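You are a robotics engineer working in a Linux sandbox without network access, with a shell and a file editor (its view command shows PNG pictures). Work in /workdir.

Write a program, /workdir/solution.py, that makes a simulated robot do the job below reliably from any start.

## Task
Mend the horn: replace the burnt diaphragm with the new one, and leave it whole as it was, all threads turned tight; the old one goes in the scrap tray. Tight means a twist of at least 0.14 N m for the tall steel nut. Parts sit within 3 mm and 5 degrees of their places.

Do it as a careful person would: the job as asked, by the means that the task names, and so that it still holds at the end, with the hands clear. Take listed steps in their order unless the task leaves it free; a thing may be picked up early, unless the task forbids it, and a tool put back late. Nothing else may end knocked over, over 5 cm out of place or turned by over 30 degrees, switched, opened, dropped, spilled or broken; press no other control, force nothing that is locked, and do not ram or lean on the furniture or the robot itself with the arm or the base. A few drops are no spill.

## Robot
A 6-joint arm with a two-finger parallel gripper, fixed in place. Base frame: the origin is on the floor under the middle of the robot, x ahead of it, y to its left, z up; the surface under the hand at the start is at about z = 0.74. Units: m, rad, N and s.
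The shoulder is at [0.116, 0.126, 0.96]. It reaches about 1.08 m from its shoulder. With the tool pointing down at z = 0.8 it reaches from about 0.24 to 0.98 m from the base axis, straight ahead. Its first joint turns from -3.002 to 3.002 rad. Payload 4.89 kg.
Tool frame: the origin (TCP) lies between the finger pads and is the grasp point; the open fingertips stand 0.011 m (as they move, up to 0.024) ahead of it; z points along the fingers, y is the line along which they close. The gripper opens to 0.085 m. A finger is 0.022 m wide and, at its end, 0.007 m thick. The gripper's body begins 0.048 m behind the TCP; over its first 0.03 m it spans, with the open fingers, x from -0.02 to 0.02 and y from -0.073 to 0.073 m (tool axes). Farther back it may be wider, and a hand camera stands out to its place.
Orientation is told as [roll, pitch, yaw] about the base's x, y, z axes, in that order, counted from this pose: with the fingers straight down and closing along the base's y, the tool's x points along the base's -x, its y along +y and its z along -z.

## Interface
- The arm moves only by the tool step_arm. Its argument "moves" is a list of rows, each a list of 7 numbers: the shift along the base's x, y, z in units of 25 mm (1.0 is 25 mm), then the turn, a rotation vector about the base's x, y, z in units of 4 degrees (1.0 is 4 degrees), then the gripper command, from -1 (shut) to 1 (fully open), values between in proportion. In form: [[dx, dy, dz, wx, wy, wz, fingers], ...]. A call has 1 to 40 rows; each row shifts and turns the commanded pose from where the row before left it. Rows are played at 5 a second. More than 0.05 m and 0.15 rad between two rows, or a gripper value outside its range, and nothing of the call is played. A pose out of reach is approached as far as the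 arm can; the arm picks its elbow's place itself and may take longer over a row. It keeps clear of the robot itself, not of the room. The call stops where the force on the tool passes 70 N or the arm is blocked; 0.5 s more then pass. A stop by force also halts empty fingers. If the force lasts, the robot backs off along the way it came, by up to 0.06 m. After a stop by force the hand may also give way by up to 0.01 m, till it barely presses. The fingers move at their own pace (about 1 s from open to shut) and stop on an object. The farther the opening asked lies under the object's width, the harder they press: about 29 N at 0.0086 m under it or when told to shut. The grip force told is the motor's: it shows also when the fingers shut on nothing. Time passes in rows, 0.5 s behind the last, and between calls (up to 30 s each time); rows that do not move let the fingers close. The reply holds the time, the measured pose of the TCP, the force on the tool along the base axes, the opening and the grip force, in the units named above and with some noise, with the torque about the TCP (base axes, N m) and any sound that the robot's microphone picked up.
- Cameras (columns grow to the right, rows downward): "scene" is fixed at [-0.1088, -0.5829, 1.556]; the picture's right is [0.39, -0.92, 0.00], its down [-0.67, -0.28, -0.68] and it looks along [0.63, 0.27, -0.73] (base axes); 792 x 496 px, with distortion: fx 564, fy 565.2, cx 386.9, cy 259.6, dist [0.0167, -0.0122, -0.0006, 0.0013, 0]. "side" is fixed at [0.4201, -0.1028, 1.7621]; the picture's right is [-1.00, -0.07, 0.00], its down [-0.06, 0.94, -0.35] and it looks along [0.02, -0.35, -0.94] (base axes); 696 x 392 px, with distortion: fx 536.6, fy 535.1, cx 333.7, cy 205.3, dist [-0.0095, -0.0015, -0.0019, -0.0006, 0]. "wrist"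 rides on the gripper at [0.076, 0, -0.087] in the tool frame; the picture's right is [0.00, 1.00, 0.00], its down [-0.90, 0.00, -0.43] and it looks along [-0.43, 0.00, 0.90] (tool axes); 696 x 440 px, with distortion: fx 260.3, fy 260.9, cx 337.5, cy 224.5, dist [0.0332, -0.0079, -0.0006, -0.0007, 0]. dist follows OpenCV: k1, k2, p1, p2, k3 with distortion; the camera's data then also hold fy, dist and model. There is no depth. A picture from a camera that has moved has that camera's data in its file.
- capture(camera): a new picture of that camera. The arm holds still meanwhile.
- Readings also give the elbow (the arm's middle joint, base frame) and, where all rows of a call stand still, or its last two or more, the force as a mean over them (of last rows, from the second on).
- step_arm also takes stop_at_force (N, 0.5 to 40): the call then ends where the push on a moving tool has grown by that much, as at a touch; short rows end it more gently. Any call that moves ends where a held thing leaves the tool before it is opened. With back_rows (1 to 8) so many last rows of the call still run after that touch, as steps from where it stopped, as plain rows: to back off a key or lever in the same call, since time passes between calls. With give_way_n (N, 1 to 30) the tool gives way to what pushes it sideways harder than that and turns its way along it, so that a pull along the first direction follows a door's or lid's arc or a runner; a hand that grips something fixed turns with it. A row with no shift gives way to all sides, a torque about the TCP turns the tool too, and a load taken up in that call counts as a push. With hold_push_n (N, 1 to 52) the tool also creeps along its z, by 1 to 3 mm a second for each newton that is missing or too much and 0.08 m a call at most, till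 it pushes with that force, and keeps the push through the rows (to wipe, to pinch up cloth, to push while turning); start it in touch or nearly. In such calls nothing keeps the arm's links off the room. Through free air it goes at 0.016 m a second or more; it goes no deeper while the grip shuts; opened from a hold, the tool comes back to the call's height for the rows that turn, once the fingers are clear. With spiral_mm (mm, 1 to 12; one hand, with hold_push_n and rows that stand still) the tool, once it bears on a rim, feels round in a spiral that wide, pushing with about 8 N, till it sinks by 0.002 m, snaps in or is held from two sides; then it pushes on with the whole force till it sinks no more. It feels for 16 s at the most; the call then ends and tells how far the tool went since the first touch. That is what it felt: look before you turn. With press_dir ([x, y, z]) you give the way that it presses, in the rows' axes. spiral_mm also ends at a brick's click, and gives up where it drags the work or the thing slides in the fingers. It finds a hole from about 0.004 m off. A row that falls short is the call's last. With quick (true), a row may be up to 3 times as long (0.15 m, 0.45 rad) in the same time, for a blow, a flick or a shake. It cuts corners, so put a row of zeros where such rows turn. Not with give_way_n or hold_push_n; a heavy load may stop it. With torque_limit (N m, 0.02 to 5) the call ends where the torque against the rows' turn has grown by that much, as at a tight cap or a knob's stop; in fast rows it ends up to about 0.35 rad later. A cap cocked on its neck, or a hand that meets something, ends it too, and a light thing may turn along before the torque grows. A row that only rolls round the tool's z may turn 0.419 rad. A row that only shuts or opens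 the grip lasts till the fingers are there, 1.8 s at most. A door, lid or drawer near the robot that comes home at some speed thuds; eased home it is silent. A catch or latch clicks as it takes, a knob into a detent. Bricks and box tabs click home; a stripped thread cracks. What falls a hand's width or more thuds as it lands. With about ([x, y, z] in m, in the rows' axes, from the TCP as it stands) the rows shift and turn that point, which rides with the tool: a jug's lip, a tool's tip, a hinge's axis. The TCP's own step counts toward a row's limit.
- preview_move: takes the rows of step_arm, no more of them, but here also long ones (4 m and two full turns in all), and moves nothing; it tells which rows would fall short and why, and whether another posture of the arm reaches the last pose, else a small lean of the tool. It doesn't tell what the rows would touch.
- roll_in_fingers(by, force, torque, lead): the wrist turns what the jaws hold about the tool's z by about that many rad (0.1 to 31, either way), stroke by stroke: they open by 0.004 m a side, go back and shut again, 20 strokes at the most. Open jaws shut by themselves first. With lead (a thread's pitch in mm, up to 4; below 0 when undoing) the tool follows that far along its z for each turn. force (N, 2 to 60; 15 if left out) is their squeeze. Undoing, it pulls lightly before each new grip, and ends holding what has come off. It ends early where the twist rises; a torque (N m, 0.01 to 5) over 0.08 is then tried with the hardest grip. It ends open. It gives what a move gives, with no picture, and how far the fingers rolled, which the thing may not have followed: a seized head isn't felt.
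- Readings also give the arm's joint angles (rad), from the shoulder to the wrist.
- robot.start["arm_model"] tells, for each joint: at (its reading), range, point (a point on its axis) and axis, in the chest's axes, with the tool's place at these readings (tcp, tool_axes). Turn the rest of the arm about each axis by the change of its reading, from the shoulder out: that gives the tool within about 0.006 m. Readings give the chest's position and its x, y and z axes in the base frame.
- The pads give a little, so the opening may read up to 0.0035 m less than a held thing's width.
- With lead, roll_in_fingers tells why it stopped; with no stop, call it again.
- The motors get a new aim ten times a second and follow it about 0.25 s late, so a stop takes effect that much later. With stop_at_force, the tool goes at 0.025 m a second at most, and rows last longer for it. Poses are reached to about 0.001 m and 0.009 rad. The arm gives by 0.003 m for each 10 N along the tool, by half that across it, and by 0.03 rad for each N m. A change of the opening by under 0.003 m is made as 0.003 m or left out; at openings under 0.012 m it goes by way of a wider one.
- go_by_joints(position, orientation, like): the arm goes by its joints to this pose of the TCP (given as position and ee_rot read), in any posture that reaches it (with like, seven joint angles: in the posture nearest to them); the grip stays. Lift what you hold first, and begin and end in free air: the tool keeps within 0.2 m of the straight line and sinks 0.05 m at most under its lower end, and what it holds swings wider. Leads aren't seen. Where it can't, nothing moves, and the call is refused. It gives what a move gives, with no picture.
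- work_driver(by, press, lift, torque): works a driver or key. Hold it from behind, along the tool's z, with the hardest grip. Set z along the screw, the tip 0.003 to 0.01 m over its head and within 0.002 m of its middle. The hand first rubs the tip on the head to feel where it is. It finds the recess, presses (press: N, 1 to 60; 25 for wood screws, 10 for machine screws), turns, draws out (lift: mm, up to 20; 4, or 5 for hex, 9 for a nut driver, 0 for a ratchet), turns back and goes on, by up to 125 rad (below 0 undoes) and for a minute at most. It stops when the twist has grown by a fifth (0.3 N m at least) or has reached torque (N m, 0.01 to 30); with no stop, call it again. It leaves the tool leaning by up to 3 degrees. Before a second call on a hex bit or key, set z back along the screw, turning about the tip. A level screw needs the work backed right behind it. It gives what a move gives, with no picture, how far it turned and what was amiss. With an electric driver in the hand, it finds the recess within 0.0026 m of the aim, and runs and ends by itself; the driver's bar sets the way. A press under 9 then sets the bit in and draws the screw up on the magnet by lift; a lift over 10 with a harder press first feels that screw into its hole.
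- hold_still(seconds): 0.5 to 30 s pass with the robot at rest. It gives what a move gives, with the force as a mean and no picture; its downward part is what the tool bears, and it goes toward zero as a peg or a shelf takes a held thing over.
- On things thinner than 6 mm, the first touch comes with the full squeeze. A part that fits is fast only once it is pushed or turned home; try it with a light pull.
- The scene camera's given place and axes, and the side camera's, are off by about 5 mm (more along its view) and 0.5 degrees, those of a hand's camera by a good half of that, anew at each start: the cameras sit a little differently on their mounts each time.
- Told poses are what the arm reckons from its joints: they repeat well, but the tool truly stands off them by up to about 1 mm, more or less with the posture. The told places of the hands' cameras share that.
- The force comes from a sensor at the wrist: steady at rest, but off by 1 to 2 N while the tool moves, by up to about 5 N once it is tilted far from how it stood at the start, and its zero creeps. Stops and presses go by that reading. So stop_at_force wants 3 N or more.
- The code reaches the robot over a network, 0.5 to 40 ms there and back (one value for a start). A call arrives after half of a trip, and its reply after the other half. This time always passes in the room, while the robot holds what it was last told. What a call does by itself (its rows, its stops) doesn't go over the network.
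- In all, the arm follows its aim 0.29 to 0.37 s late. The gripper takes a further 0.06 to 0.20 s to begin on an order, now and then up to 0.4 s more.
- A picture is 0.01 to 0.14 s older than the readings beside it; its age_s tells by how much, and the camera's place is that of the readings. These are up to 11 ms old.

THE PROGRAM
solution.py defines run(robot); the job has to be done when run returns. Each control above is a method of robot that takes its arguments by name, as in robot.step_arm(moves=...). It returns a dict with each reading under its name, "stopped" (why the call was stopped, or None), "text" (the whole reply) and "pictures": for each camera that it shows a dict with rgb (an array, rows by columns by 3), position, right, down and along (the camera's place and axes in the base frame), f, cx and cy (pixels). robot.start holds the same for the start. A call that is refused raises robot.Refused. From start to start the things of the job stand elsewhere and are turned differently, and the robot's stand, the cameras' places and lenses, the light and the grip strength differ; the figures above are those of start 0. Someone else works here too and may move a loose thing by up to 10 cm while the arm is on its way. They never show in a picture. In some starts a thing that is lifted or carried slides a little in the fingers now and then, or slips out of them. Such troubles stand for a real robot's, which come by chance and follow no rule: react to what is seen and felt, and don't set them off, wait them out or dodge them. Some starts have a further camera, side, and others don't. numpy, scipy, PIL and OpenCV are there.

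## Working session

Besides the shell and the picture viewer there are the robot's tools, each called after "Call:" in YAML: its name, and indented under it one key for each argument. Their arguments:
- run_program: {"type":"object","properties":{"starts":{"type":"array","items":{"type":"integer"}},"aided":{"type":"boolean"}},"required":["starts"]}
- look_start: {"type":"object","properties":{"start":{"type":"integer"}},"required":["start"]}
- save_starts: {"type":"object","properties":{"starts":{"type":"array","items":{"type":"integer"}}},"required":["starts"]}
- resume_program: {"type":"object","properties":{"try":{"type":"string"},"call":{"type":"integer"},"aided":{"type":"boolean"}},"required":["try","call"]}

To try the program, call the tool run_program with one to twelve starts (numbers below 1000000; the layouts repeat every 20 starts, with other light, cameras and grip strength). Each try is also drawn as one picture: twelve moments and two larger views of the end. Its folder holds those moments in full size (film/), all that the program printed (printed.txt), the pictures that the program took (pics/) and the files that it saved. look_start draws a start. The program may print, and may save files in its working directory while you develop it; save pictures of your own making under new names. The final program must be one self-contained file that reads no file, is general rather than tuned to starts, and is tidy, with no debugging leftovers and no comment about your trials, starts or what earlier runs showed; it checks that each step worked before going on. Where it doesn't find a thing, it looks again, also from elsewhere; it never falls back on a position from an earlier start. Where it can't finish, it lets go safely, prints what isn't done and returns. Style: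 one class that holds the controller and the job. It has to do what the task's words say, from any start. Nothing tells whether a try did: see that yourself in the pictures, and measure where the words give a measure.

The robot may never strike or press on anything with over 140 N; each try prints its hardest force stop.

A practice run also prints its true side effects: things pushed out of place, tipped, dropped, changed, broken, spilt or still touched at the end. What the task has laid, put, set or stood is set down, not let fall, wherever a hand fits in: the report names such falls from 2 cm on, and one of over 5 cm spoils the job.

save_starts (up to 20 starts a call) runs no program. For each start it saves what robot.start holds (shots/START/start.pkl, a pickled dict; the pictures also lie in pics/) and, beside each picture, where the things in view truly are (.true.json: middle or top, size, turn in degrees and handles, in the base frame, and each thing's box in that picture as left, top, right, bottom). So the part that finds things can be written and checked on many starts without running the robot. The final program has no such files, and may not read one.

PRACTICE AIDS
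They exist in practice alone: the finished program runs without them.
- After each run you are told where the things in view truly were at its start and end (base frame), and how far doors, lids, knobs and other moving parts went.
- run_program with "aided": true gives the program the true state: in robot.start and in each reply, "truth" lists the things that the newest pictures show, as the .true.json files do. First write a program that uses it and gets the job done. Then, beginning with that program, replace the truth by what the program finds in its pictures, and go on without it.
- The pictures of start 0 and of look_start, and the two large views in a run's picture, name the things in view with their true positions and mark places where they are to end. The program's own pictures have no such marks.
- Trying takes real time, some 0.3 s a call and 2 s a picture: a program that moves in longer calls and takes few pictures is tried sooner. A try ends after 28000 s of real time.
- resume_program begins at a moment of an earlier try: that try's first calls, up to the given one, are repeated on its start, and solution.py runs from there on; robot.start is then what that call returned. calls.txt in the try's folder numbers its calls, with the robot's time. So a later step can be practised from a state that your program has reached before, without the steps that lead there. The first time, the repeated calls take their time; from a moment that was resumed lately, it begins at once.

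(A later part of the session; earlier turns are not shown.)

```bash
cd /workdir && wc -l dev/sol.py dev/dbg.py && sed -n 1,420p dev/sol.py
```

```text
 1242 dev/sol.py
   74 dev/dbg.py
 1316 total
"""Mends the horn: swaps its burnt diaphragm for the new one and closes it again.

Poses are 4 x 4 matrices in the base frame. The hand's frame has its origin at the
TCP, z pointing back along the fingers, y along their closing and the camera on its
-x side. A part's frame has its origin under its middle and z up. The horn's frame
lies on its top plate, with the red mark on the -x side. Units: m, rad, N.
"""
from functools import partial
from types import SimpleNamespace as Record

import cv2
import numpy as np
from numpy.linalg import inv, norm
from scipy.ndimage import gaussian_filter1d
from scipy.spatial.transform import Rotation


def frame(x=0.0, y=0.0, z=0.0, yaw=0.0, lean=(0.0, 0.0)):
    pose = np.eye(4)
    pose[:3, :3] = Rotation.from_euler('xyz', [*lean, yaw]).as_matrix()
    pose[:3, 3] = x, y, z
    return pose


def nudged(pose, change, axes):
    """The pose shifted and turned about its origin by six numbers along the axes."""
    result = pose.copy()
    result[:3, :3] = Rotation.from_rotvec(axes @ change[3:]).as_matrix() @ pose[:3, :3]
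    result[:3, 3] += axes @ change[:3]
    return result


def apply(pose, points):
    return points @ pose[:3, :3].T + pose[:3, 3]


def wrap(angle):
    return (angle + np.pi) % (2 * np.pi) - np.pi


def heading(pose):
    return np.arctan2(pose[1, 0], pose[0, 0])


def tilt(pose):
    return np.arccos(np.clip(pose[2, 2], -1, 1))


def apart(a, b):
    """The level distance between two poses."""
    return norm(a[:2, 3] - b[:2, 3])


def angle_between(a, b):
    return Rotation.from_matrix(a[:3, :3].T @ b[:3, :3]).magnitude()


def fingertip(width):
    """How far the fingertips stand ahead of the TCP at that opening."""
    return np.interp(width, [0.02, 0.03, 0.056, 0.085], [0.024, 0.0234, 0.0196, 0.011])


def circle(radius, z, x=0.0, y=0.0, dark=0):
    """Edge points: place, tangent, and 1 where the inside is darker (-1: brighter)."""
    count = int(np.clip(radius * 2000, 12, 80))
    c, s = np.cos(np.arange(count) * 2 * np.pi / count), np.sin(np.arange(count) * 2 * np.pi / count)
    one = np.ones(count)
    return np.c_[x + radius * c, y + radius * s, z * one, -s, c, 0 * one, dark * one]


def line(start, end, count, dark=0):
    way = np.subtract(end, start)
    return np.c_[np.linspace(start, end, count), np.tile([*way / norm(way), dark], (count, 1))]


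def square(half, z):
    corners = [(half, -half, z), (half, half, z), (-half, half, z), (-half, -half, z)]
    return np.vstack([line(corners[k - 1], corners[k], 26, 1)[1:-1] for k in range(4)])


BENCH = 0.74
PLATE = 0.105                       # the horn's top plate over the bench
CARTON = 0.024
TRAY = np.array([0.11, 0.138])      # the sides of the tray's patch of red
TRAY_FLOOR = 0.004
CRUISE = 0.215                      # the TCP's height over the bench at which a held part clears the horn
HIGH = 0.31                         # and the one at which it clears everything
STUDS = [(0.042 * np.cos(a), 0.042 * np.sin(a)) for a in np.radians([0, 120, 240])]
PINS = [(0.024 * np.cos(a), 0.024 * np.sin(a)) for a in np.radians([60, 270])]
PITCH = 0.0008
THREAD = 0.005                      # how far a nut runs down its stud
TIGHT = 0.22                        # N m, with a good margin over the 0.14 asked for
WRIST = np.array([0, 0, 0.242])     # the middle of the wrist in the hand's frame
ROLL = 2.85                         # how far the last joint is used to either side

# A kind of thing. edges: see circle. solids: upright cylinders (x, y, radius, foot, top).
# paint: places of a known colour. core: the radius of its patch of colour, and middle: that
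# patch's height over its origin. turns: its symmetry (0: round). rests: the pitches at which
# it can lie, with the middle's height then. grasp: the TCP's height over its origin. opening,
# squeeze, widths: the fingers before and in the grip, and what they then may read. catch: the
# height over its seat at which it rests on the pins or studs when it misses them. play: how
# far over its seat it may seem to be when it is home.
NUT = Record(
    edges=np.vstack([circle(0.0095, 0.033), circle(0.0095, 0.019), circle(0.006, 0),
                     circle(0.0025, 0.033, dark=1), circle(0.0028, 0, dark=1)]),
    solids=[(0, 0, 0.006, 0, 0.02), (0, 0, 0.0095, 0.019, 0.033)],
    paint={'steel': circle(0.006, 0.033)}, radius=0.01, core=0.011, middle=0.02, turns=0,
    rests=[(0, 0.02), (np.pi / 2, 0.00925), (-np.pi / 2, 0.00925), (np.pi, 0.013)],
    grasp=0.045, opening=0.026, squeeze=0, widths=(0.016, 0.022), catch=0.003, play=0.002)
COVER = Record(
    edges=np.vstack([circle(0.0515, 0.0045), circle(0.015, 0.038), circle(0.033, 0.022)]
                    + [circle(0.003, 0.005, x, y) for x, y in STUDS]),
    solids=[(0, 0, 0.0515, 0, 0.0045), (0, 0, 0.033, 0, 0.022), (0, 0, 0.015, 0, 0.038)],
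    paint={'blue': circle(0.025, 0.022)[::3]}, radius=0.052, core=0.05, middle=0.008, turns=3,
    rests=[(0, 0.008)],
    grasp=0.0485, opening=0.046, squeeze=0, widths=(0.027, 0.033), catch=0.013, play=0.001)
RING = Record(
    edges=np.vstack([circle(0.028, 0.01), circle(0.028, 0), circle(0.019, 0.01), circle(0.019, 0)]),
    solids=[(0, 0, 0.028, 0, 0.01)],
    paint={'orange': circle(0.0235, 0.005)[::2]}, radius=0.028, core=0.038, middle=0.005, turns=0,
    rests=[(0, 0.005)],
    grasp=0.023, opening=0.068, squeeze=0.046, widths=(0.044, 0.059), catch=0.007, play=0.005)
DIAPHRAGM = Record(
    edges=np.vstack([circle(0.028, 0.008), circle(0.028, 0), circle(0.018, 0.008), circle(0.018, 0)]
                    + [circle(0.0017, z, x, y, dark=1) for x, y in PINS for z in (0, 0.008)]
                    + [line((-0.03, y, 0.002), (-0.03, y, 0.007), 4) for y in (-0.0055, 0.0055)]),
    solids=[(0, 0, 0.028, 0, 0.008), (0, 0, 0.014, 0, 0.011), (0, 0, 0.008, 0, 0.014)],
    paint={}, mark=line((-0.029, -0.004, 0.007), (-0.029, 0.004, 0.007), 5),
    radius=0.03, core=0.018, middle=0.008, turns=1, rests=[(0, 0.011), (np.pi, 0.007)],
    grasp=0.0218, opening=0.068, squeeze=0.052, widths=(0.053, 0.059), catch=0.0065, play=0.0025)
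HORN = Record(
    edges=np.vstack([square(0.0849, -0.0981), circle(0.052, 0), circle(0.0163, 0, dark=-1),
                     circle(0.018, 0, dark=1), circle(0.0045, 0, x=-0.036)]),
    solids=[(0, 0, 0.052, -0.035, 0)], paint={}, mark=circle(0.003, 0, x=-0.036))
# The height of the horn's square flare over the bench, by the distance from its axis.
FLARE = ([0.02, 0.04, 0.05, 0.06, 0.07, 0.085, 0.088], [0.07, 0.033, 0.023, 0.017, 0.011, 0.006, 0])

# How far a fit may go from its guess: along x, y, z, then about them.
LEVEL = np.array([0.005, 0.005, 0, 0, 0, 0.1])
FREE = np.array([0.005, 0.005, 0.005, 0.1, 0.1, 0.1])
LOOSE = np.array([0.005, 0.005, 0.01, 0.3, 0.3, 0.3])
STEADY = np.array([0.003, 0.0005, 0, 0, 0, 0.05])
SLID = np.array([0.003, 0.0005, 0.003, 0, 0.1, 0.05])
MOUNT = np.array([0.003, 0.003, 0.005, 0.006, 0.006, 0.006])


class HornMender:
    """The arm, its cameras and the job. A step that fails raises RuntimeError and is tried again."""

    def __init__(self, robot):
        self.robot = robot
        self.read(robot.start)
        self.aim = self.hand.copy()
        self.opening = 0.085
        model = robot.start['arm_model']
        self.axis = np.array(model['point'][0][:2])
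        self.sidestep = (np.array(model['tcp'][:2]) - self.axis) @ model['axis'][1][:2]
        self.wood = None            # the bench's colour
        self.mount = np.eye(4)      # correction to the hand camera's told pose
        self.bench = BENCH
        self.horn = None
        self.floor_plan = None
        self.tray = None
        self.held = None
        self.in_hand = None         # the held part's pose in the hand's frame
        self.askew = False          # whether it is held otherwise than it needs to be for fitting
        self.foiled = []            # poses of the hand at which a grasp has failed
        self.nuts = [self.part(f'nut {n + 1}', NUT, 'steel', frame(x, y, 0.005))
                     for n, (x, y) in enumerate(STUDS)]
        self.cover = self.part('the cover', COVER, 'blue', frame())
        self.ring = self.part('the damping ring', RING, 'orange', frame(z=0.008))
        self.burnt = self.part('the burnt diaphragm', DIAPHRAGM, 'dark', frame())
        self.spare = self.part('the new diaphragm', DIAPHRAGM, 'steel', frame(), fitted=False)
        self.parts = [*self.nuts, self.cover, self.ring, self.burnt, self.spare]

    @staticmethod
    def part(name, kind, colour, seat, fitted=True):
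        return Record(name=name, kind=kind, colour=colour, seat=seat, fitted=fitted, pose=None, lost=not fitted)

    # ---------------------------------------------------------------- the arm

    def read(self, reply):
        self.hand = frame(*reply['position'], reply['ee_rot'][2], reply['ee_rot'][:2])
        self.joints = reply['joint angles']
        self.force = np.array(reply['force'])
        self.twist = reply['wrist_torque'][2]
        self.width = reply['grip_width']
        self.grip = reply['grip_force']

    def play(self, poses, **options):
        """Goes through the poses, a row each. Returns why the arm stopped, or None."""
        fingers = float(np.clip(self.opening / 0.0425 - 1, -1, 1))
        for first in range(0, len(poses), 40):
            rows, last = [], self.aim
            for pose in poses[first:first + 40]:
                # The arm rounds each row, so each takes up what the one before left over.
                shift = (pose[:3, 3] - last[:3, 3]).round(4)
                turn = Rotation.from_matrix(pose[:3, :3] @ last[:3, :3].T).as_rotvec().round(3)
                rows.append([*(shift / 0.025).tolist(), *(np.degrees(turn) / 4).tolist(), fingers])
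                last = nudged(last, np.r_[shift, turn], np.eye(3))
            reply = self.robot.step_arm(moves=rows, **options)
            self.read(reply)
            self.aim = self.hand.copy() if reply['stopped'] else last
            if self.held:
                self.held.pose = self.hand @ self.in_hand
                if not self.gripping(self.held):
                    self.lose()
            if reply['stopped']:
                return reply['stopped']
        return None

    def gripping(self, part):
        least, most = part.kind.widths
        return least < self.width < most and self.grip > 0.6

    def lose(self):
        part, self.held = self.held, None
        part.lost = True
        raise RuntimeError(f'{part.name} has left the fingers')

    def easy_yaw(self, pose):
        """The hand's yaw at that place with the last joint in the middle of its range."""
        x, y = apply(pose, WRIST)[:2] - self.axis
        return np.arctan2(y, x) - np.arcsin(np.clip(self.sidestep / np.hypot(x, y), -1, 1))

    def roll(self, pose):
        """The last joint's angle at that pose of the hand."""
        x, y, _ = frame(yaw=self.easy_yaw(pose))[:3, 1] @ pose[:3, :3]
        return np.arctan2(-x, y)

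    def path(self, goal, stride):
        """Poses on the straight way to the goal, turning the way that the last joint allows."""
        shift = goal[:3, 3] - self.aim[:3, 3]
        yaw = self.easy_yaw(goal) - self.roll(goal) - self.easy_yaw(self.aim) + self.roll(self.aim)
        lean = Rotation.from_matrix((frame(yaw=-yaw) @ goal)[:3, :3] @ self.aim[:3, :3].T).as_rotvec()
        count = int(max(norm(shift) / stride, (abs(yaw) + norm(lean)) / 0.14)) + 1
        poses = []
        for share in np.arange(1, count + 1) / count:
            pose = nudged(self.aim, share * np.r_[shift, lean], np.eye(3))
            poses.append(nudged(pose, np.r_[np.zeros(5), share * yaw], np.eye(3)))
        return poses

    def move(self, goal, stride=0.035):
        """A move through free air, ending at rest."""
        poses = self.path(goal, stride)
        stopped = self.play(poses + poses[-1:] * 2)
        if stopped:
            raise RuntimeError(stopped)

    def rise(self, height, stride=0.01):
        self.move(frame(z=height) @ self.aim, stride)

    def travel(self, goal):
        """Moves to the goal, over the horn's top if it is not close by, and feels its way down."""
        height = max(self.aim[2, 3], goal[2, 3])
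        if apart(goal, self.aim) > 0.02 or angle_between(goal, self.aim) > 0.3:
            height = max(self.bench + CRUISE, goal[2, 3])
        if self.aim[2, 3] < height - 0.002:
            self.rise(height - self.aim[2, 3], 0.025)
        self.move(frame(z=height - goal[2, 3]) @ goal)
        if height > goal[2, 3] and self.lower(height - goal[2, 3], 6, 0.01):
            self.rise(height - self.aim[2, 3])
            raise RuntimeError('the hand met something on its way down')
        if norm((self.hand - goal)[:3, 3]) > 0.0012 or abs(self.hand - goal).max() > 0.015:
            self.aim = self.hand.copy()
            self.move(goal)

    def settle(self, goal, hang):
        """Corrects the aim till the point that hangs so far under the TCP is truly in place."""
        tip = np.array([0, 0, -hang])
        self.move(goal)
        for _ in range(3):
            x, y, _ = apply(goal, tip) - apply(self.hand, tip)
            if np.hypot(x, y) < 0.00035:
                return
            self.move(frame(0.6 * x, 0.6 * y) @ self.aim)

    def feel(self, goal, force=3.0, stride=0.0015):
        """Goes toward the goal till it meets something. Tells whether it did."""
        aim = self.aim
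        if 'force' not in (self.play(self.path(goal, stride), stop_at_force=force) or ''):
            return False
        way = (goal - aim)[:3, 3]
        self.aim = frame(*way * ((self.hand - aim)[:3, 3] @ way) / (way @ way)) @ aim
        return True

    def lower(self, depth, force=3.0, stride=0.0015):
        return self.feel(frame(z=-depth) @ self.aim, force, stride)

    def fingers(self, opening):
        self.opening = opening
        self.play([self.aim])

    def spin(self, angle, rate=0.41, climb=0.0, **options):
        """Rolls the hand about its own axis (above 0 undoes a nut). Returns the stop and the angle made."""
        count = int(np.ceil(abs(angle) / rate))
        before = self.joints[-1]
        stopped = self.play([self.aim @ frame(z=share * climb, yaw=share * angle)
                             for share in np.arange(1, count + 1) / count], **options)
        return stopped, before - self.joints[-1]

    # ---------------------------------------------------------------- pictures

    def look(self, camera='wrist'):
        return self.view(self.robot.capture(camera=camera)['pictures'][camera], camera)

    def view(self, picture, camera):
        told = frame(*picture['position'])
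        told[:3, :3] = Rotation.from_matrix(
            np.array([picture['right'], picture['down'], picture['along']]).T).as_matrix()
        rgb = picture['rgb'].astype(np.float32)
        logs = np.log(cv2.GaussianBlur(rgb, (0, 0), 0.8) + 6)
        red, blue = logs[..., 0] - logs[..., 1], logs[..., 2] - logs[..., 1]
        light = logs[..., 1] - np.median(logs[..., 1])
        colours = {
            'blue': (blue > 0.17) & (blue - red > 0.3),
            'orange': (red > 0.38) & (blue < -0.45),
            'red': np.clip((red - 0.2) / 0.25, 0, 1) * (blue > -0.42),
            'steel': np.exp(-((blue - red) / 0.22) ** 2 - ((blue + red) / 0.4) ** 2) * np.clip(light / 1.5 + 1, 0, 1),
            'dark': np.clip(-light - 0.3, 0, 1),
        }
        return Record(rgb=rgb, logs=logs, red=red, blue=blue, colours=colours, told=told,
                      on_hand=camera == 'wrist', hand=self.hand, width=self.width,
                      focus=np.array([picture['f'], picture.get('fy', picture['f'])]),
                      middle=np.array([picture['cx'], picture['cy']]),
                      dist=picture.get('dist', [0] * 5))

    def camera(self, view):
        return view.told @ self.mount if view.on_hand else view.told

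    def project(self, view, points):
        local = apply(inv(self.camera(view)), points)
        x, y = np.moveaxis(local[..., :2] / np.maximum(local[..., 2:], 1e-3), -1, 0)
        k1, k2, p1, p2, k3 = view.dist
        r2 = np.minimum(x * x + y * y, 3)
        radial = 1 + r2 * (k1 + r2 * (k2 + r2 * k3))
        bent = np.stack([x * radial + 2 * p1 * x * y + p2 * (r2 + 2 * x * x),
                         y * radial + p1 * (r2 + 2 * y * y) + 2 * p2 * x * y], -1)
        return bent * view.focus + view.middle

    @staticmethod
    def sample(image, pixels):
        """The image's values at the pixels; 0 outside it."""
        flat = np.clip(pixels, -9, 9999).astype(np.float32).reshape(-1, pixels.shape[-2], 2)
        values = cv2.remap(image.astype(np.float32, copy=False), flat, None, cv2.INTER_LINEAR)
        return values.reshape(pixels.shape[:-1] + image.shape[2:])

    @staticmethod
    def grid(middle, reach, pitch):
        """Points on a level square around a point."""
        steps = np.arange(-round(reach / pitch), round(reach / pitch) + 1) * pitch
        x, y = np.meshgrid(steps, steps, indexing='ij')
        return np.stack([x, y, 0 * x], -1) + middle

    @staticmethod
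    def behind(points, eye, solids, margin):
        """Which points the solids hide from the eye."""
        hidden = np.zeros(len(points), bool)
        ray = eye - points + 1e-12
        for x, y, radius, foot, top in solids:
            ends = (np.array([[foot - margin], [top + margin]]) - points[:, 2]) / ray[:, 2]
            near, far = np.maximum(ends.min(0), 0), np.minimum(ends.max(0), 1)
            out = points[:, :2] - (x, y)
            along = np.clip(-(out * ray[:, :2]).sum(1) / (ray[:, :2] ** 2).sum(1), near, far)
            hidden |= (far > near) & (norm(out + along[:, None] * ray[:, :2], axis=1) < radius + margin)
        return hidden

    def behind_hand(self, view, points):
        """Which points the gripper hides from its camera."""
        local = apply(inv(view.hand), points)
        ray = apply(inv(view.hand), self.camera(view)[:3, 3]) - local + 1e-12
        tip, gap = -fingertip(view.width), view.width / 2
        boxes = [(0.022, -0.075, 0.075, 0.038, 0.1)]
        for x, near, far, foot, top in [(0.012, gap, gap + 0.008, tip - 0.001, 0.02),
                                        (0.016, gap + 0.003, gap + 0.022, tip + 0.015, 0.05),
                                        (0.022, gap - 0.002, 0.077, tip + 0.034, 0.06)]:
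            boxes += [(x, near, far, foot, top), (x, -far, -near, foot, top)]
        hidden = np.zeros(len(points), bool)
        for x, left, right, foot, top in boxes:
            a, b = ((-x, left, foot) - local) / ray, ((x, right, top) - local) / ray
            hidden |= np.maximum(np.minimum(a, b).max(1), 0) < np.minimum(np.maximum(a, b).min(1), 1)
        return hidden

    def in_sight(self, view, points, others=()):
        """Which points are in the picture and hidden by neither the hand nor the other things."""
        pixels = self.project(view, points)
        seen = (pixels > 4).all(1) & (pixels < np.array(view.rgb.shape[1::-1]) - 5).all(1)
        if view.on_hand:
            seen &= ~self.behind_hand(view, points)
        eye = self.camera(view)[:3, 3]
        for kind, pose in others:
            seen &= ~self.behind(apply(inv(pose), points), apply(inv(pose), eye), kind.solids, 0.0015)
        return seen

    def edges_in_sight(self, view, kind, pose, others=()):
        eye = apply(inv(pose), self.camera(view)[:3, 3])
        edges, off_axis = [kind.edges], np.hypot(*eye[:2]) + 1e-9
        for _, _, radius, foot, top in kind.solids * (kind is NUT):
            for angle in np.arctan2(eye[1], eye[0]) + np.arccos(min(radius / off_axis, 1)) * np.array([-1, 1]):
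                x, y = radius * np.cos(angle), radius * np.sin(angle)
                edges.append(line((x, y, foot), (x, y, top), int(700 * (top - foot) * off_axis / norm(eye)) + 2)[1:-1])
        edges = np.vstack(edges)
        edges = edges[~self.behind(edges[:, :3], eye, kind.solids, -0.00015)]
        return edges[self.in_sight(view, apply(pose, edges[:, :3]), others)]

    def outline(self, view, points, tangents):
        """The pixels of edge points and the edges' normals there."""
        pixels = self.project(view, points)
        along = self.project(view, points + 1e-4 * tangents) - pixels
        along /= norm(along, axis=-1, keepdims=True) + 1e-9
        return pixels, along[..., ::-1] * (-1, 1)

    def edge_score(self, view, pixels, normals, dark):
        """0 to 1 for each point: how clearly the picture has an edge there that runs that way."""
        if not hasattr(view, 'slopes'):
            view.slopes = [cv2.Sobel(view.logs, -1, 1 - k, k) / 8 for k in (0, 1)]
        dx, dy = (self.sample(slope, pixels) for slope in view.slopes)
        across = dx * normals[..., :1] + dy * normals[..., 1:]
        along = dx * normals[..., 1:] - dy * normals[..., :1]
        strength = np.maximum(norm(across, axis=-1) - 1.5 * norm(along, axis=-1), 0)
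```

```bash
cd /workdir && sed -n 420,840p dev/sol.py
```

```text
        strength = np.maximum(norm(across, axis=-1) - 1.5 * norm(along, axis=-1), 0)
        strength *= dark * across.sum(-1) >= 0
        return strength / (strength + 0.03)

    def rate(self, view, paint, poses, edges):
        """For each pose, how well the edges and the colours agree with the picture."""
        def place(points):
            return np.einsum('kij,nj->kni', poses[:, :3, :3], points[:, :3])
        origins = poses[:, None, :3, 3]
        pixels, normals = self.outline(view, place(edges) + origins, place(edges[:, 3:6]))
        shape = self.edge_score(view, pixels, normals, edges[:, 6]).mean(1)
        colour = np.ones(len(poses))
        for name, points in paint.items():
            colour *= self.sample(view.colours[name], self.project(view, place(points) + origins)).mean(1)
        return shape, colour

    def best_of(self, view, kind, poses, most=999):
        """Which of the like poses agrees best with the picture, going by so many edge points at most."""
        poses = np.array(poses)
        edges = self.edges_in_sight(view, kind, poses[len(poses) // 2])
        if len(edges) < 10:
            return Record(pose=poses[len(poses) // 2], score=0.0)
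        paint = {**kind.paint, 'red': kind.mark} if hasattr(kind, 'mark') else kind.paint
        shape, colour = self.rate(view, paint, poses, edges[::len(edges) // most + 1])
        scores = shape * (0.5 + colour)
        return Record(pose=poses[scores.argmax()], score=scores.max())

    def nearest_edges(self, view, pixels, normals, dark, reach):
        """The picture's edges within reach along the normals, and their strengths."""
        steps = np.arange(-reach - 2, reach + 2.1, 0.5)
        lines = pixels[:, None] + steps[:, None] * normals[:, None]
        aside = (normals[:, ::-1] * (0.8, -0.8))[:, None]
        profile = np.mean([self.sample(view.rgb, lines + k * aside) for k in (-1, 0, 1)], 0)
        slope = 2 * gaussian_filter1d(profile, 1.3, axis=1, order=1)
        size = norm(slope, axis=2) * (dark[:, None] * slope.sum(2) >= 0)
        left, middle, right = size[:, :-2], size[:, 1:-1], size[:, 2:]
        peaks = middle * ((middle >= left) & (middle > right) & (abs(steps[1:-1]) <= reach))
        best = (np.arange(len(pixels)), (peaks * np.exp(-0.5 * (steps[1:-1] / reach) ** 2)).argmax(1))
        bend = np.minimum(left[best] - 2 * middle[best] + right[best], -1e-6)
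        offset = steps[1:-1][best[1]] + np.clip(0.25 * (left[best] - right[best]) / bend, -0.5, 0.5)
        return pixels + offset[:, None] * normals, peaks[best]

    def fit(self, views, kind, guess, spread, others=(), reaches=(4, 2.5, 1.5, 1.5), axes=np.eye(3),
            calibrate=False):
        """Draws the kind's edges onto the pictures' edges; with calibrate, by the camera's mount too.

        Returns the pose, how well its edges and colours agree, and the share of them in sight.
        """
        spread = np.r_[spread, MOUNT * calibrate]
        free = np.flatnonzero(spread)
        change, mount = np.zeros(12), self.mount

        def placed(change):
            self.mount = mount @ nudged(np.eye(4), change[6:], np.eye(3))
            return nudged(guess, change[:6], axes)

        def misses(change):
            pose = placed(change)
            return np.concatenate([((self.project(view, apply(pose, points)) - found) * normals).sum(1)
                                   for view, points, found, normals, _ in matches])

        for reach in reaches:
            pose, matches = placed(change), []
            for view in views:
                edges = self.edges_in_sight(view, kind, pose, others)
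                if len(edges):
                    pixels, normals = self.outline(view, apply(pose, edges[:, :3]), edges[:, 3:6] @ pose[:3, :3].T)
                    found, strength = self.nearest_edges(view, pixels, normals, edges[:, 6], reach)
                    matches.append((view, edges[:, :3], found, normals, strength))
            if not matches:
                return Record(pose=pose, shape=0.0, colour=0.0, seen=0.0)
            strength = np.concatenate([match[4] for match in matches])
            miss = misses(change)
            slopes = np.array([misses(change + 1e-5 * np.eye(12)[k]) - miss for k in free]).T / 1e-5
            step, prior = np.zeros(len(free)), spread[free] ** -2
            for _ in range(5):
                weight = 4 * strength ** 2 / (strength ** 2 + 25) / (1 + (4 * (miss + slopes @ step) / reach) ** 2)
                step = -np.linalg.solve(slopes.T @ (slopes * weight[:, None]) + np.diag(prior),
                                        slopes.T @ (weight * miss) + prior * change[free])
            change[free] += step
        return self.judge(views, kind, placed(change), others)

    def judge(self, views, kind, pose, others):
        shapes, colours = [], []
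        for view in views:
            edges = self.edges_in_sight(view, kind, pose, others)
            if len(edges):
                pixels, normals = self.outline(view, apply(pose, edges[:, :3]), edges[:, 3:6] @ pose[:3, :3].T)
                shapes.extend(self.edge_score(view, pixels, normals, edges[:, 6]))
            for name, points in kind.paint.items():
                points = apply(pose, points[:, :3])
                points = points[self.in_sight(view, points, others)]
                if len(points):
                    colours.extend(self.sample(view.colours[name], self.project(view, points)))
        return Record(pose=pose, shape=np.mean(shapes or 0.0), colour=np.mean(colours or 1.0),
                      seen=len(shapes) / len(views) / len(kind.edges))

    @staticmethod
    def good(found):
        return found.shape > 0.45 and found.colour > 0.5 and found.seen > 0.12

    def blobs(self, view, colour, middle, reach, pitch):
        """Patches of a colour on the level of the middle: their area, centre and least box."""
        points = self.grid(middle, reach, pitch)
        mask = self.sample(view.colours[colour], self.project(view, points)) > 0.5
        if self.held:
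            mask[mask] = self.in_sight(view, points[mask], [(self.held.kind, self.held.pose)])
        mask = cv2.morphologyEx(mask.astype(np.uint8), cv2.MORPH_CLOSE, np.ones((3, 3)))
        patches = []
        for contour in cv2.findContours(mask, cv2.RETR_EXTERNAL, cv2.CHAIN_APPROX_SIMPLE)[0]:
            (column, row), sides, _ = cv2.minAreaRect(contour)
            patches.append(Record(area=cv2.contourArea(contour) * pitch ** 2, sides=np.sort(sides) * pitch,
                                  centre=points[0, 0] + pitch * np.array([row, column, 0])))
        return patches

    # ---------------------------------------------------------------- finding the horn

    def over(self, point, height, back=0.0, yaw=None):
        """The hand's pose over a point; back moves it so that the camera comes over the point."""
        pose = frame(point[0], point[1], height)
        yaw = self.easy_yaw(pose) if yaw is None else yaw
        return pose @ frame(yaw=yaw) @ frame(x=back)

    def others(self, *left_out):
        """The things that may hide something: kind and pose."""
        things = [(part.kind, part.pose) for part in self.parts
                  if part.pose is not None and not part.lost and not any(part is other for other in left_out)]
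        return things + [(HORN, self.horn)] * (self.horn is not None and not any(o is HORN for o in left_out))

    def set_horn(self, pose):
        self.horn = pose
        for part in self.parts:
            if part.fitted:
                part.pose = pose @ part.seat

    def horn_shape(self):
        """The horn as one rigid thing with its nuts and cover, so far as they are on it."""
        if not self.cover.fitted:
            return HORN
        edges, solids = [HORN.edges[HORN.edges[:, 2] < 0]], list(HORN.solids)
        for part in (self.cover, *self.nuts):
            if part.fitted:
                edges.append(part.kind.edges + np.r_[part.seat[:3, 3], np.zeros(4)])
                x, y, z = part.seat[:3, 3]
                solids += [(x, y, radius, z + foot, z + top) for _, _, radius, foot, top in part.kind.solids]
        return Record(edges=np.vstack(edges), solids=solids, paint=COVER.paint)

    def fit_horn(self, views, guess, spread=LEVEL, **options):
        loose = [(part.kind, part.pose) for part in self.parts if not part.fitted and not part.lost]
        inner = [(part.kind, guess @ part.seat) for part in (self.ring, self.burnt, self.spare)
                 if part.fitted and not self.cover.fitted]
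        return self.fit(views, self.horn_shape(), guess, spread, loose + inner, **options)

    def blue_spots(self, views):
        """Places that look like the blue cover, the likeliest first."""
        spots = []
        for view in views:
            for patch in self.blobs(view, 'blue', np.array([0.5, 0, self.bench + PLATE + 0.015]), 0.9, 0.003):
                size = abs(np.log(patch.area / 0.0075 + 1e-6))
                if size < 1.2 and patch.sides[0] > 0.4 * patch.sides[1] and 0.3 < norm(patch.centre[:2]) < 1:
                    spots.append((size, patch.centre))
        votes = [size - sum(norm(spot - other) < 0.05 for _, other in spots) for size, spot in spots]
        return [spots[k][1] for k in np.argsort(votes)]

    def lookouts(self):
        """Pictures of the room: those of the start, then new ones from all around."""
        yield [self.view(picture, name) for name, picture in self.robot.start['pictures'].items()]
        for bearing in (0, 0.6, 1.2, -0.6, -1.2):
            self.travel(self.over((0.52 * np.cos(bearing), 0.52 * np.sin(bearing)), self.bench + 0.42))
            yield [self.look(), self.look('scene')]

    def closed_horn_at(self, spot):
        self.travel(self.over(spot, self.bench + HIGH))
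        view = self.look()
        for near in sorted(self.blue_spots([view]), key=lambda near: norm(near - spot))[:1]:
            level = frame(*near[:2], self.bench + PLATE)
            guess = self.best_of(view, self.horn_shape(), [
                frame(x, y) @ level @ frame(yaw=yaw) for x in np.linspace(-0.009, 0.009, 7)
                for y in np.linspace(-0.009, 0.009, 7) for yaw in np.arange(0, 2 * np.pi, 0.06)]).pose
            found = self.fit_horn([view], guess, FREE * (1, 1, 1, 0, 0, 1), reaches=(6, 4, 2.5, 1.5))
            if self.good(found):
                return found.pose
        return None

    def survey(self):
        """Finds the horn, and corrects the hand camera's mount by views from all around it."""
        self.fingers(0.085)
        for views in self.lookouts():
            poses = (self.closed_horn_at(spot) for spot in self.blue_spots(views)[:4])
            horn = next((pose for pose in poses if pose is not None), None)
            if horn is not None:
                break
        else:
            raise RuntimeError('the horn is nowhere to be seen')
        self.move(self.over(horn[:3, 3], self.bench + HIGH))
        high = self.views_around()
        horn = self.fit_horn(high, horn, FREE * (1, 1, 1, 0, 0, 1), reaches=(6, 4, 2.5, 1.5)).pose

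        self.fingers(0.012)
        self.move(frame(*horn[:2, 3], horn[2, 3] + 0.085, heading(self.aim)))
        if not self.lower(0.04):
            raise RuntimeError("the fingertips did not meet the cover's knob")
        plate = self.hand[2, 3] - 0.024 - 0.038
        self.rise(0.012)
        if abs(plate - horn[2, 3]) > 0.012:
            raise RuntimeError("the fingertips met something else than the cover's knob")
        horn[2, 3] = plate
        self.fingers(0.085)
        self.mount = np.eye(4)
        found = self.fit_horn(high + self.views_around(), horn, reaches=(8, 6, 4, 3, 2, 1.5, 1.5), calibrate=True)
        if not self.good(found):
            raise RuntimeError('the views of the horn disagree')
        self.bench = plate - PLATE
        self.set_horn(found.pose)
        self.draw_floor_plan(high)

    def views_around(self):
        views = []
        for roll in (0, 2.1, -2.1)[::1 if abs(self.joints[-1]) < 1 else -1]:
            self.spin(self.joints[-1] - roll + 1e-3)
            self.play([self.aim] * 2)
            views.append(self.look())
        return views

    def views_over(self, point, height):
        self.travel(self.over(point, height))
        return self.views_around()

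    def check_horn(self):
        """Measures the horn anew from where the hand is; looks for it if it has been moved."""
        found = self.fit_horn([self.look()], self.horn)
        if self.good(found) and apart(found.pose, self.horn) < 0.003:
            self.set_horn(found.pose)
            return
        self.refind_horn()
        raise RuntimeError('the horn was not where it had been')

    def refind_horn(self):
        for point in self.places_around(self.horn[:3, 3], 0.12):
            views = self.views_over(point, self.bench + HIGH)
            for spot in self.colour_spots(views, 'dark', 0.1, point, 0.2)[:2]:
                guesses = [self.best_of(view, self.horn_shape(), [
                    frame(spot[0] + x, spot[1] + y, self.horn[2, 3], yaw) for x in np.linspace(-0.02, 0.02, 11)
                    for y in np.linspace(-0.02, 0.02, 11) for yaw in np.arange(-3.14, 3.14, 0.06)], 120) for view in views]
                found = self.fit_horn(views, max(guesses, key=lambda guess: guess.score).pose, reaches=(6, 4, 2.5, 1.5))
                if self.good(found):
                    self.set_horn(found.pose)
                    return
        raise RuntimeError('the horn is nowhere to be seen')

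    # ---------------------------------------------------------------- the bench

    def bare(self, view, points):
        """Which points show bare wood, going by the colour that most of the bench has."""
        pixels = self.project(view, points)
        red, blue = self.sample(view.red, pixels), self.sample(view.blue, pixels)
        return (abs(red - self.wood[0]) < 0.07) & (abs(blue - self.wood[1] + 0.04) < 0.13)

    def draw_floor_plan(self, views):
        """Maps the bare bench around the horn."""
        around = apply(self.horn, circle(0.14, -PLATE)[:, :3])
        self.wood = [np.median([self.sample(getattr(view, name), self.project(view, around)) for view in views])
                     for name in ('red', 'blue')]
        points = self.grid(np.r_[self.horn[:2, 3], self.bench], 0.45, 0.005).reshape(-1, 3)
        free = np.zeros(len(points), bool)
        for view in views:
            free |= self.in_sight(view, points) & self.bare(view, points[:, None])[:, 0]
        self.floor_plan = Record(points=points, free=free)

    def free_spot(self, part):
        """The place on the bare bench nearest the horn that leaves the hand room around the part."""
        points, side = self.floor_plan.points, round(len(self.floor_plan.points) ** 0.5)
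        mask = cv2.medianBlur(self.floor_plan.free.reshape(side, side).astype(np.uint8), 3)
        room = cv2.distanceTransform(np.pad(mask, 1), cv2.DIST_L2, 5)[1:-1, 1:-1].ravel() * 0.005
        from_horn = norm(points[:, :2] - self.horn[:2, 3], axis=1)
        reach = norm(points[:, :2], axis=1)
        fits = (room > part.kind.radius + 0.025) & (from_horn > 0.17) & (reach > 0.36) & (reach < 0.88)
        for other in self.parts:
            if other is not part and not other.fitted and not other.lost:
                gap = 0.035 if other.kind is part.kind is NUT else 0.05
                fits &= norm(points[:, :2] - other.pose[:2, 3], axis=1) > other.kind.radius + part.kind.radius + gap
        if not fits.any():
            raise RuntimeError(f'there is no room on the bench for {part.name}')
        cost = from_horn - 3 * np.minimum(room, 0.075 + part.kind.radius / 2) + 0.3 * reach
        return points[fits][np.argmin(cost[fits])]

    def tray_spots(self, view):
        """Places that look like the middle of the red tray, the likeliest first."""
        patches = self.blobs(view, 'red', np.array([0.5, 0, self.bench + 0.014]), 0.9, 0.003)
        misfits = [abs(patch.sides - TRAY).max() + 0.1 * (patch.area < 0.75 * patch.sides.prod()) for patch in patches]
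        return [np.r_[patches[k].centre[:2], self.bench + TRAY_FLOOR] for k in np.argsort(misfits) if misfits[k] < 0.025]

    def tray_near(self, spot, height):
        """The middle of the tray's floor, once it is seen from right over it, or None."""
        for _ in range(3):
            self.travel(self.over(spot, self.bench + height, 0.045))
            spots = [other for other in self.tray_spots(self.look()) if norm(other - spot) < 0.15]
            if not spots:
                return None
            shift, spot = norm(spots[0] - spot), spots[0]
            if shift < 0.025:
                return spot
        return None

    def find_tray(self):
        """Looks for the tray where it was last seen, then all around."""
        def spots():
            if self.tray is not None:
                yield from ((self.tray, CRUISE), (self.tray, HIGH))
            for views in self.lookouts():
                yield from ((spot, HIGH) for view in views for spot in self.tray_spots(view))
        trays = (self.tray_near(spot, height) for spot, height in spots())
        self.tray = next((tray for tray in trays if tray is not None), None)
        if self.tray is None:
            raise RuntimeError('the scrap tray is nowhere to be seen')

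    def places_around(self, middle, reach):
        """The middle, then places to either side of it and nearer the robot, to look from."""
        out = middle[:2] / norm(middle[:2])
        aside = np.array([-out[1], out[0]])
        places = [middle[:2] + reach * way for way in (0 * out, -aside - out / 3, aside - out / 3, -0.8 * out)]
        return [place * np.clip(norm(place), 0.36, 0.8) / norm(place) for place in places]

    # ---------------------------------------------------------------- finding parts

    def colour_spots(self, views, colour, core, middle, reach, others=()):
        """Places on the bench or the horn that are a patch of the colour in every view that shows them."""
        patches = []
        for view in views:
            size = core * view.focus[0] / (view.told[2, 3] - self.bench)
            image = view.colours[colour].astype(np.float32)
            patches.append(cv2.GaussianBlur(image, (0, 0), 0.5 * size) - cv2.GaussianBlur(image, (0, 0), 1.5 * size))
        points, scores = [], []
        for level in np.arange(0.008, 0.15, 0.008):
            grid = self.grid(np.r_[middle[:2], self.bench + level], reach, 0.003)
            values = np.stack([self.sample(patch, self.project(view, grid)) for view, patch in zip(views, patches)], -1)
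            keep = ((values > 0.02).sum(-1) > 1) & (norm(grid[..., :2] - self.horn[:2, 3], axis=-1) < (0.44 if level < 0.05 else 0.09))
            points.append(grid[keep])
            scores.append(values[keep])
        points, scores = np.vstack(points), np.vstack(scores)
        seen = np.stack([self.in_sight(view, points, others) for view in views], -1)
        scores = np.where(seen, scores, 1).min(1) * (seen.sum(1) > 1) * (1 + seen.all(1) / 2)
        spots = []
        while len(spots) < 6 and scores.max(initial=0) > 0.02:
            spots.append(points[scores.argmax()])
            scores[norm((points - spots[-1]) * (1, 1, 0.3), axis=1) < 1.5 * core] = 0
        return spots

    def measure(self, views, part, guess, spread=LEVEL, **options):
        """The fit of the part near the guess."""
        on_horn = guess[2, 3] > self.horn[2, 3] - 0.01
        others = [(kind, pose) for kind, pose in self.others(part)
                  if apart(pose, guess) > kind.solids[0][2] or pose[2, 3] > guess[2, 3] + 0.004]
        others = [thing for thing in others if not (on_horn and thing[0] is HORN)]
        if not part.kind.turns and abs(guess[2, 2]) > 0.99:
            spread = spread * (1, 1, 1, 1, 1, 0)
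        found = self.fit(views, part.kind, guess, spread, others, **options)
        if part.kind.turns and found.shape > 0.35:
            yaws = np.linspace(-np.pi, np.pi, 209) / part.kind.turns
            turned = max((self.best_of(view, part.kind, [found.pose @ frame(yaw=yaw) for yaw in yaws]) for view in views),
                         key=lambda one: one.score)
            again = self.fit(views, part.kind, turned.pose, spread, others, reaches=(2.5, 1.5, 1.5))
            found = max(found, again, key=lambda one: one.shape)
        return found

    def measure_anyhow(self, views, part, spot):
        """The best fit of the part with its middle near the spot, whichever way it is turned."""
        kind, guesses = part.kind, []
        pixel = (views[0].told[2, 3] - spot[2]) / views[0].focus[0]
        for pitch in np.linspace(0, np.pi, 9)[:5 if kind is RING else 9]:
            count = round(16 * np.sin(pitch)) + 1
            shifts = self.grid(0, 0.003 + kind.core / (4 if count > 1 else 2), max(1.3 * pixel, kind.core / 16)).reshape(-1, 3)
            for yaw in np.arange(count) * 2 * np.pi / count:
                poses = np.tile(frame(*spot, yaw, (0, pitch)) @ frame(z=-kind.middle), (len(shifts), 1, 1))
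                poses[:, :3, 3] += shifts
                bests = [self.best_of(view, kind, poses, 48) for view in views]
                score = sum(best.score for best in bests) + 1e-9
                guesses.append(Record(pose=poses[0].copy(), score=score * (1.15 if pitch == 0 else 1)))
                guesses[-1].pose[:3, 3] += sum(best.score * (best.pose - poses[0])[:3, 3] for best in bests) / score
        guesses.sort(key=lambda guess: -guess.score)
        return max((self.measure(views, part, guess.pose, LOOSE, reaches=(4, 2.5, 1.5, 1.5)) for guess in guesses[:4]),
                   key=lambda found: found.shape)

    @staticmethod
    def middle(kind, pose):
        return apply(pose, np.array([0, 0, kind.middle]))

    def sightings(self, part, point, height, reach):
        """Looks at the point from all around. Returns the fits of the part there, the best first."""
        views = self.views_over(point, height)
        known = [(other.kind, other.pose) for other in self.parts if other.kind is part.kind and not other.lost]
        spots = self.colour_spots(views, part.colour, part.kind.core, point, reach, known)
        fits = []
        for spot in spots:
            found = self.measure_anyhow(views, part, spot)
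            if self.good(found) and all(norm(self.middle(part.kind, found.pose) - self.middle(*thing)) > 0.014 for thing in known):
                fits.append(found)
                if found.shape > 0.65:
                    break
        return sorted(fits, key=lambda found: -found.shape)

    def at_rest(self, kind, pose):
        """The pose, set right if it is nearly one in which the kind rests on a level top."""
        middle = self.middle(kind, pose)
        for pitch, height in kind.rests:
            if abs(tilt(pose) - pitch) < 0.002 / kind.radius:
                if abs(middle[2] - self.bench - height) < 0.0025:
                    middle[2] = self.bench + height
                turn = (pitch - tilt(pose)) * frame(yaw=np.arctan2(pose[1, 2], pose[0, 2]))[:3, 1]
                pose = nudged(pose, np.r_[0, 0, 0, turn], np.eye(3))
                return frame(*middle - self.middle(kind, pose)) @ pose
        return pose

    def search(self, part):
        """Looks for a part that is not where it was thought to be: from high up, then from close by."""
        part.lost = True
        self.fingers(0.085)
        for point in self.places_around((self.horn if part.pose is None else part.pose)[:3, 3], 0.22):
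            for found in self.sightings(part, point, self.bench + HIGH, 0.3)[:2]:
                spot = self.middle(part.kind, found.pose)
                height = max(spot[2] + 0.06, (self.bench + 0.175) * (apart(found.pose, self.horn) < 0.17))
```

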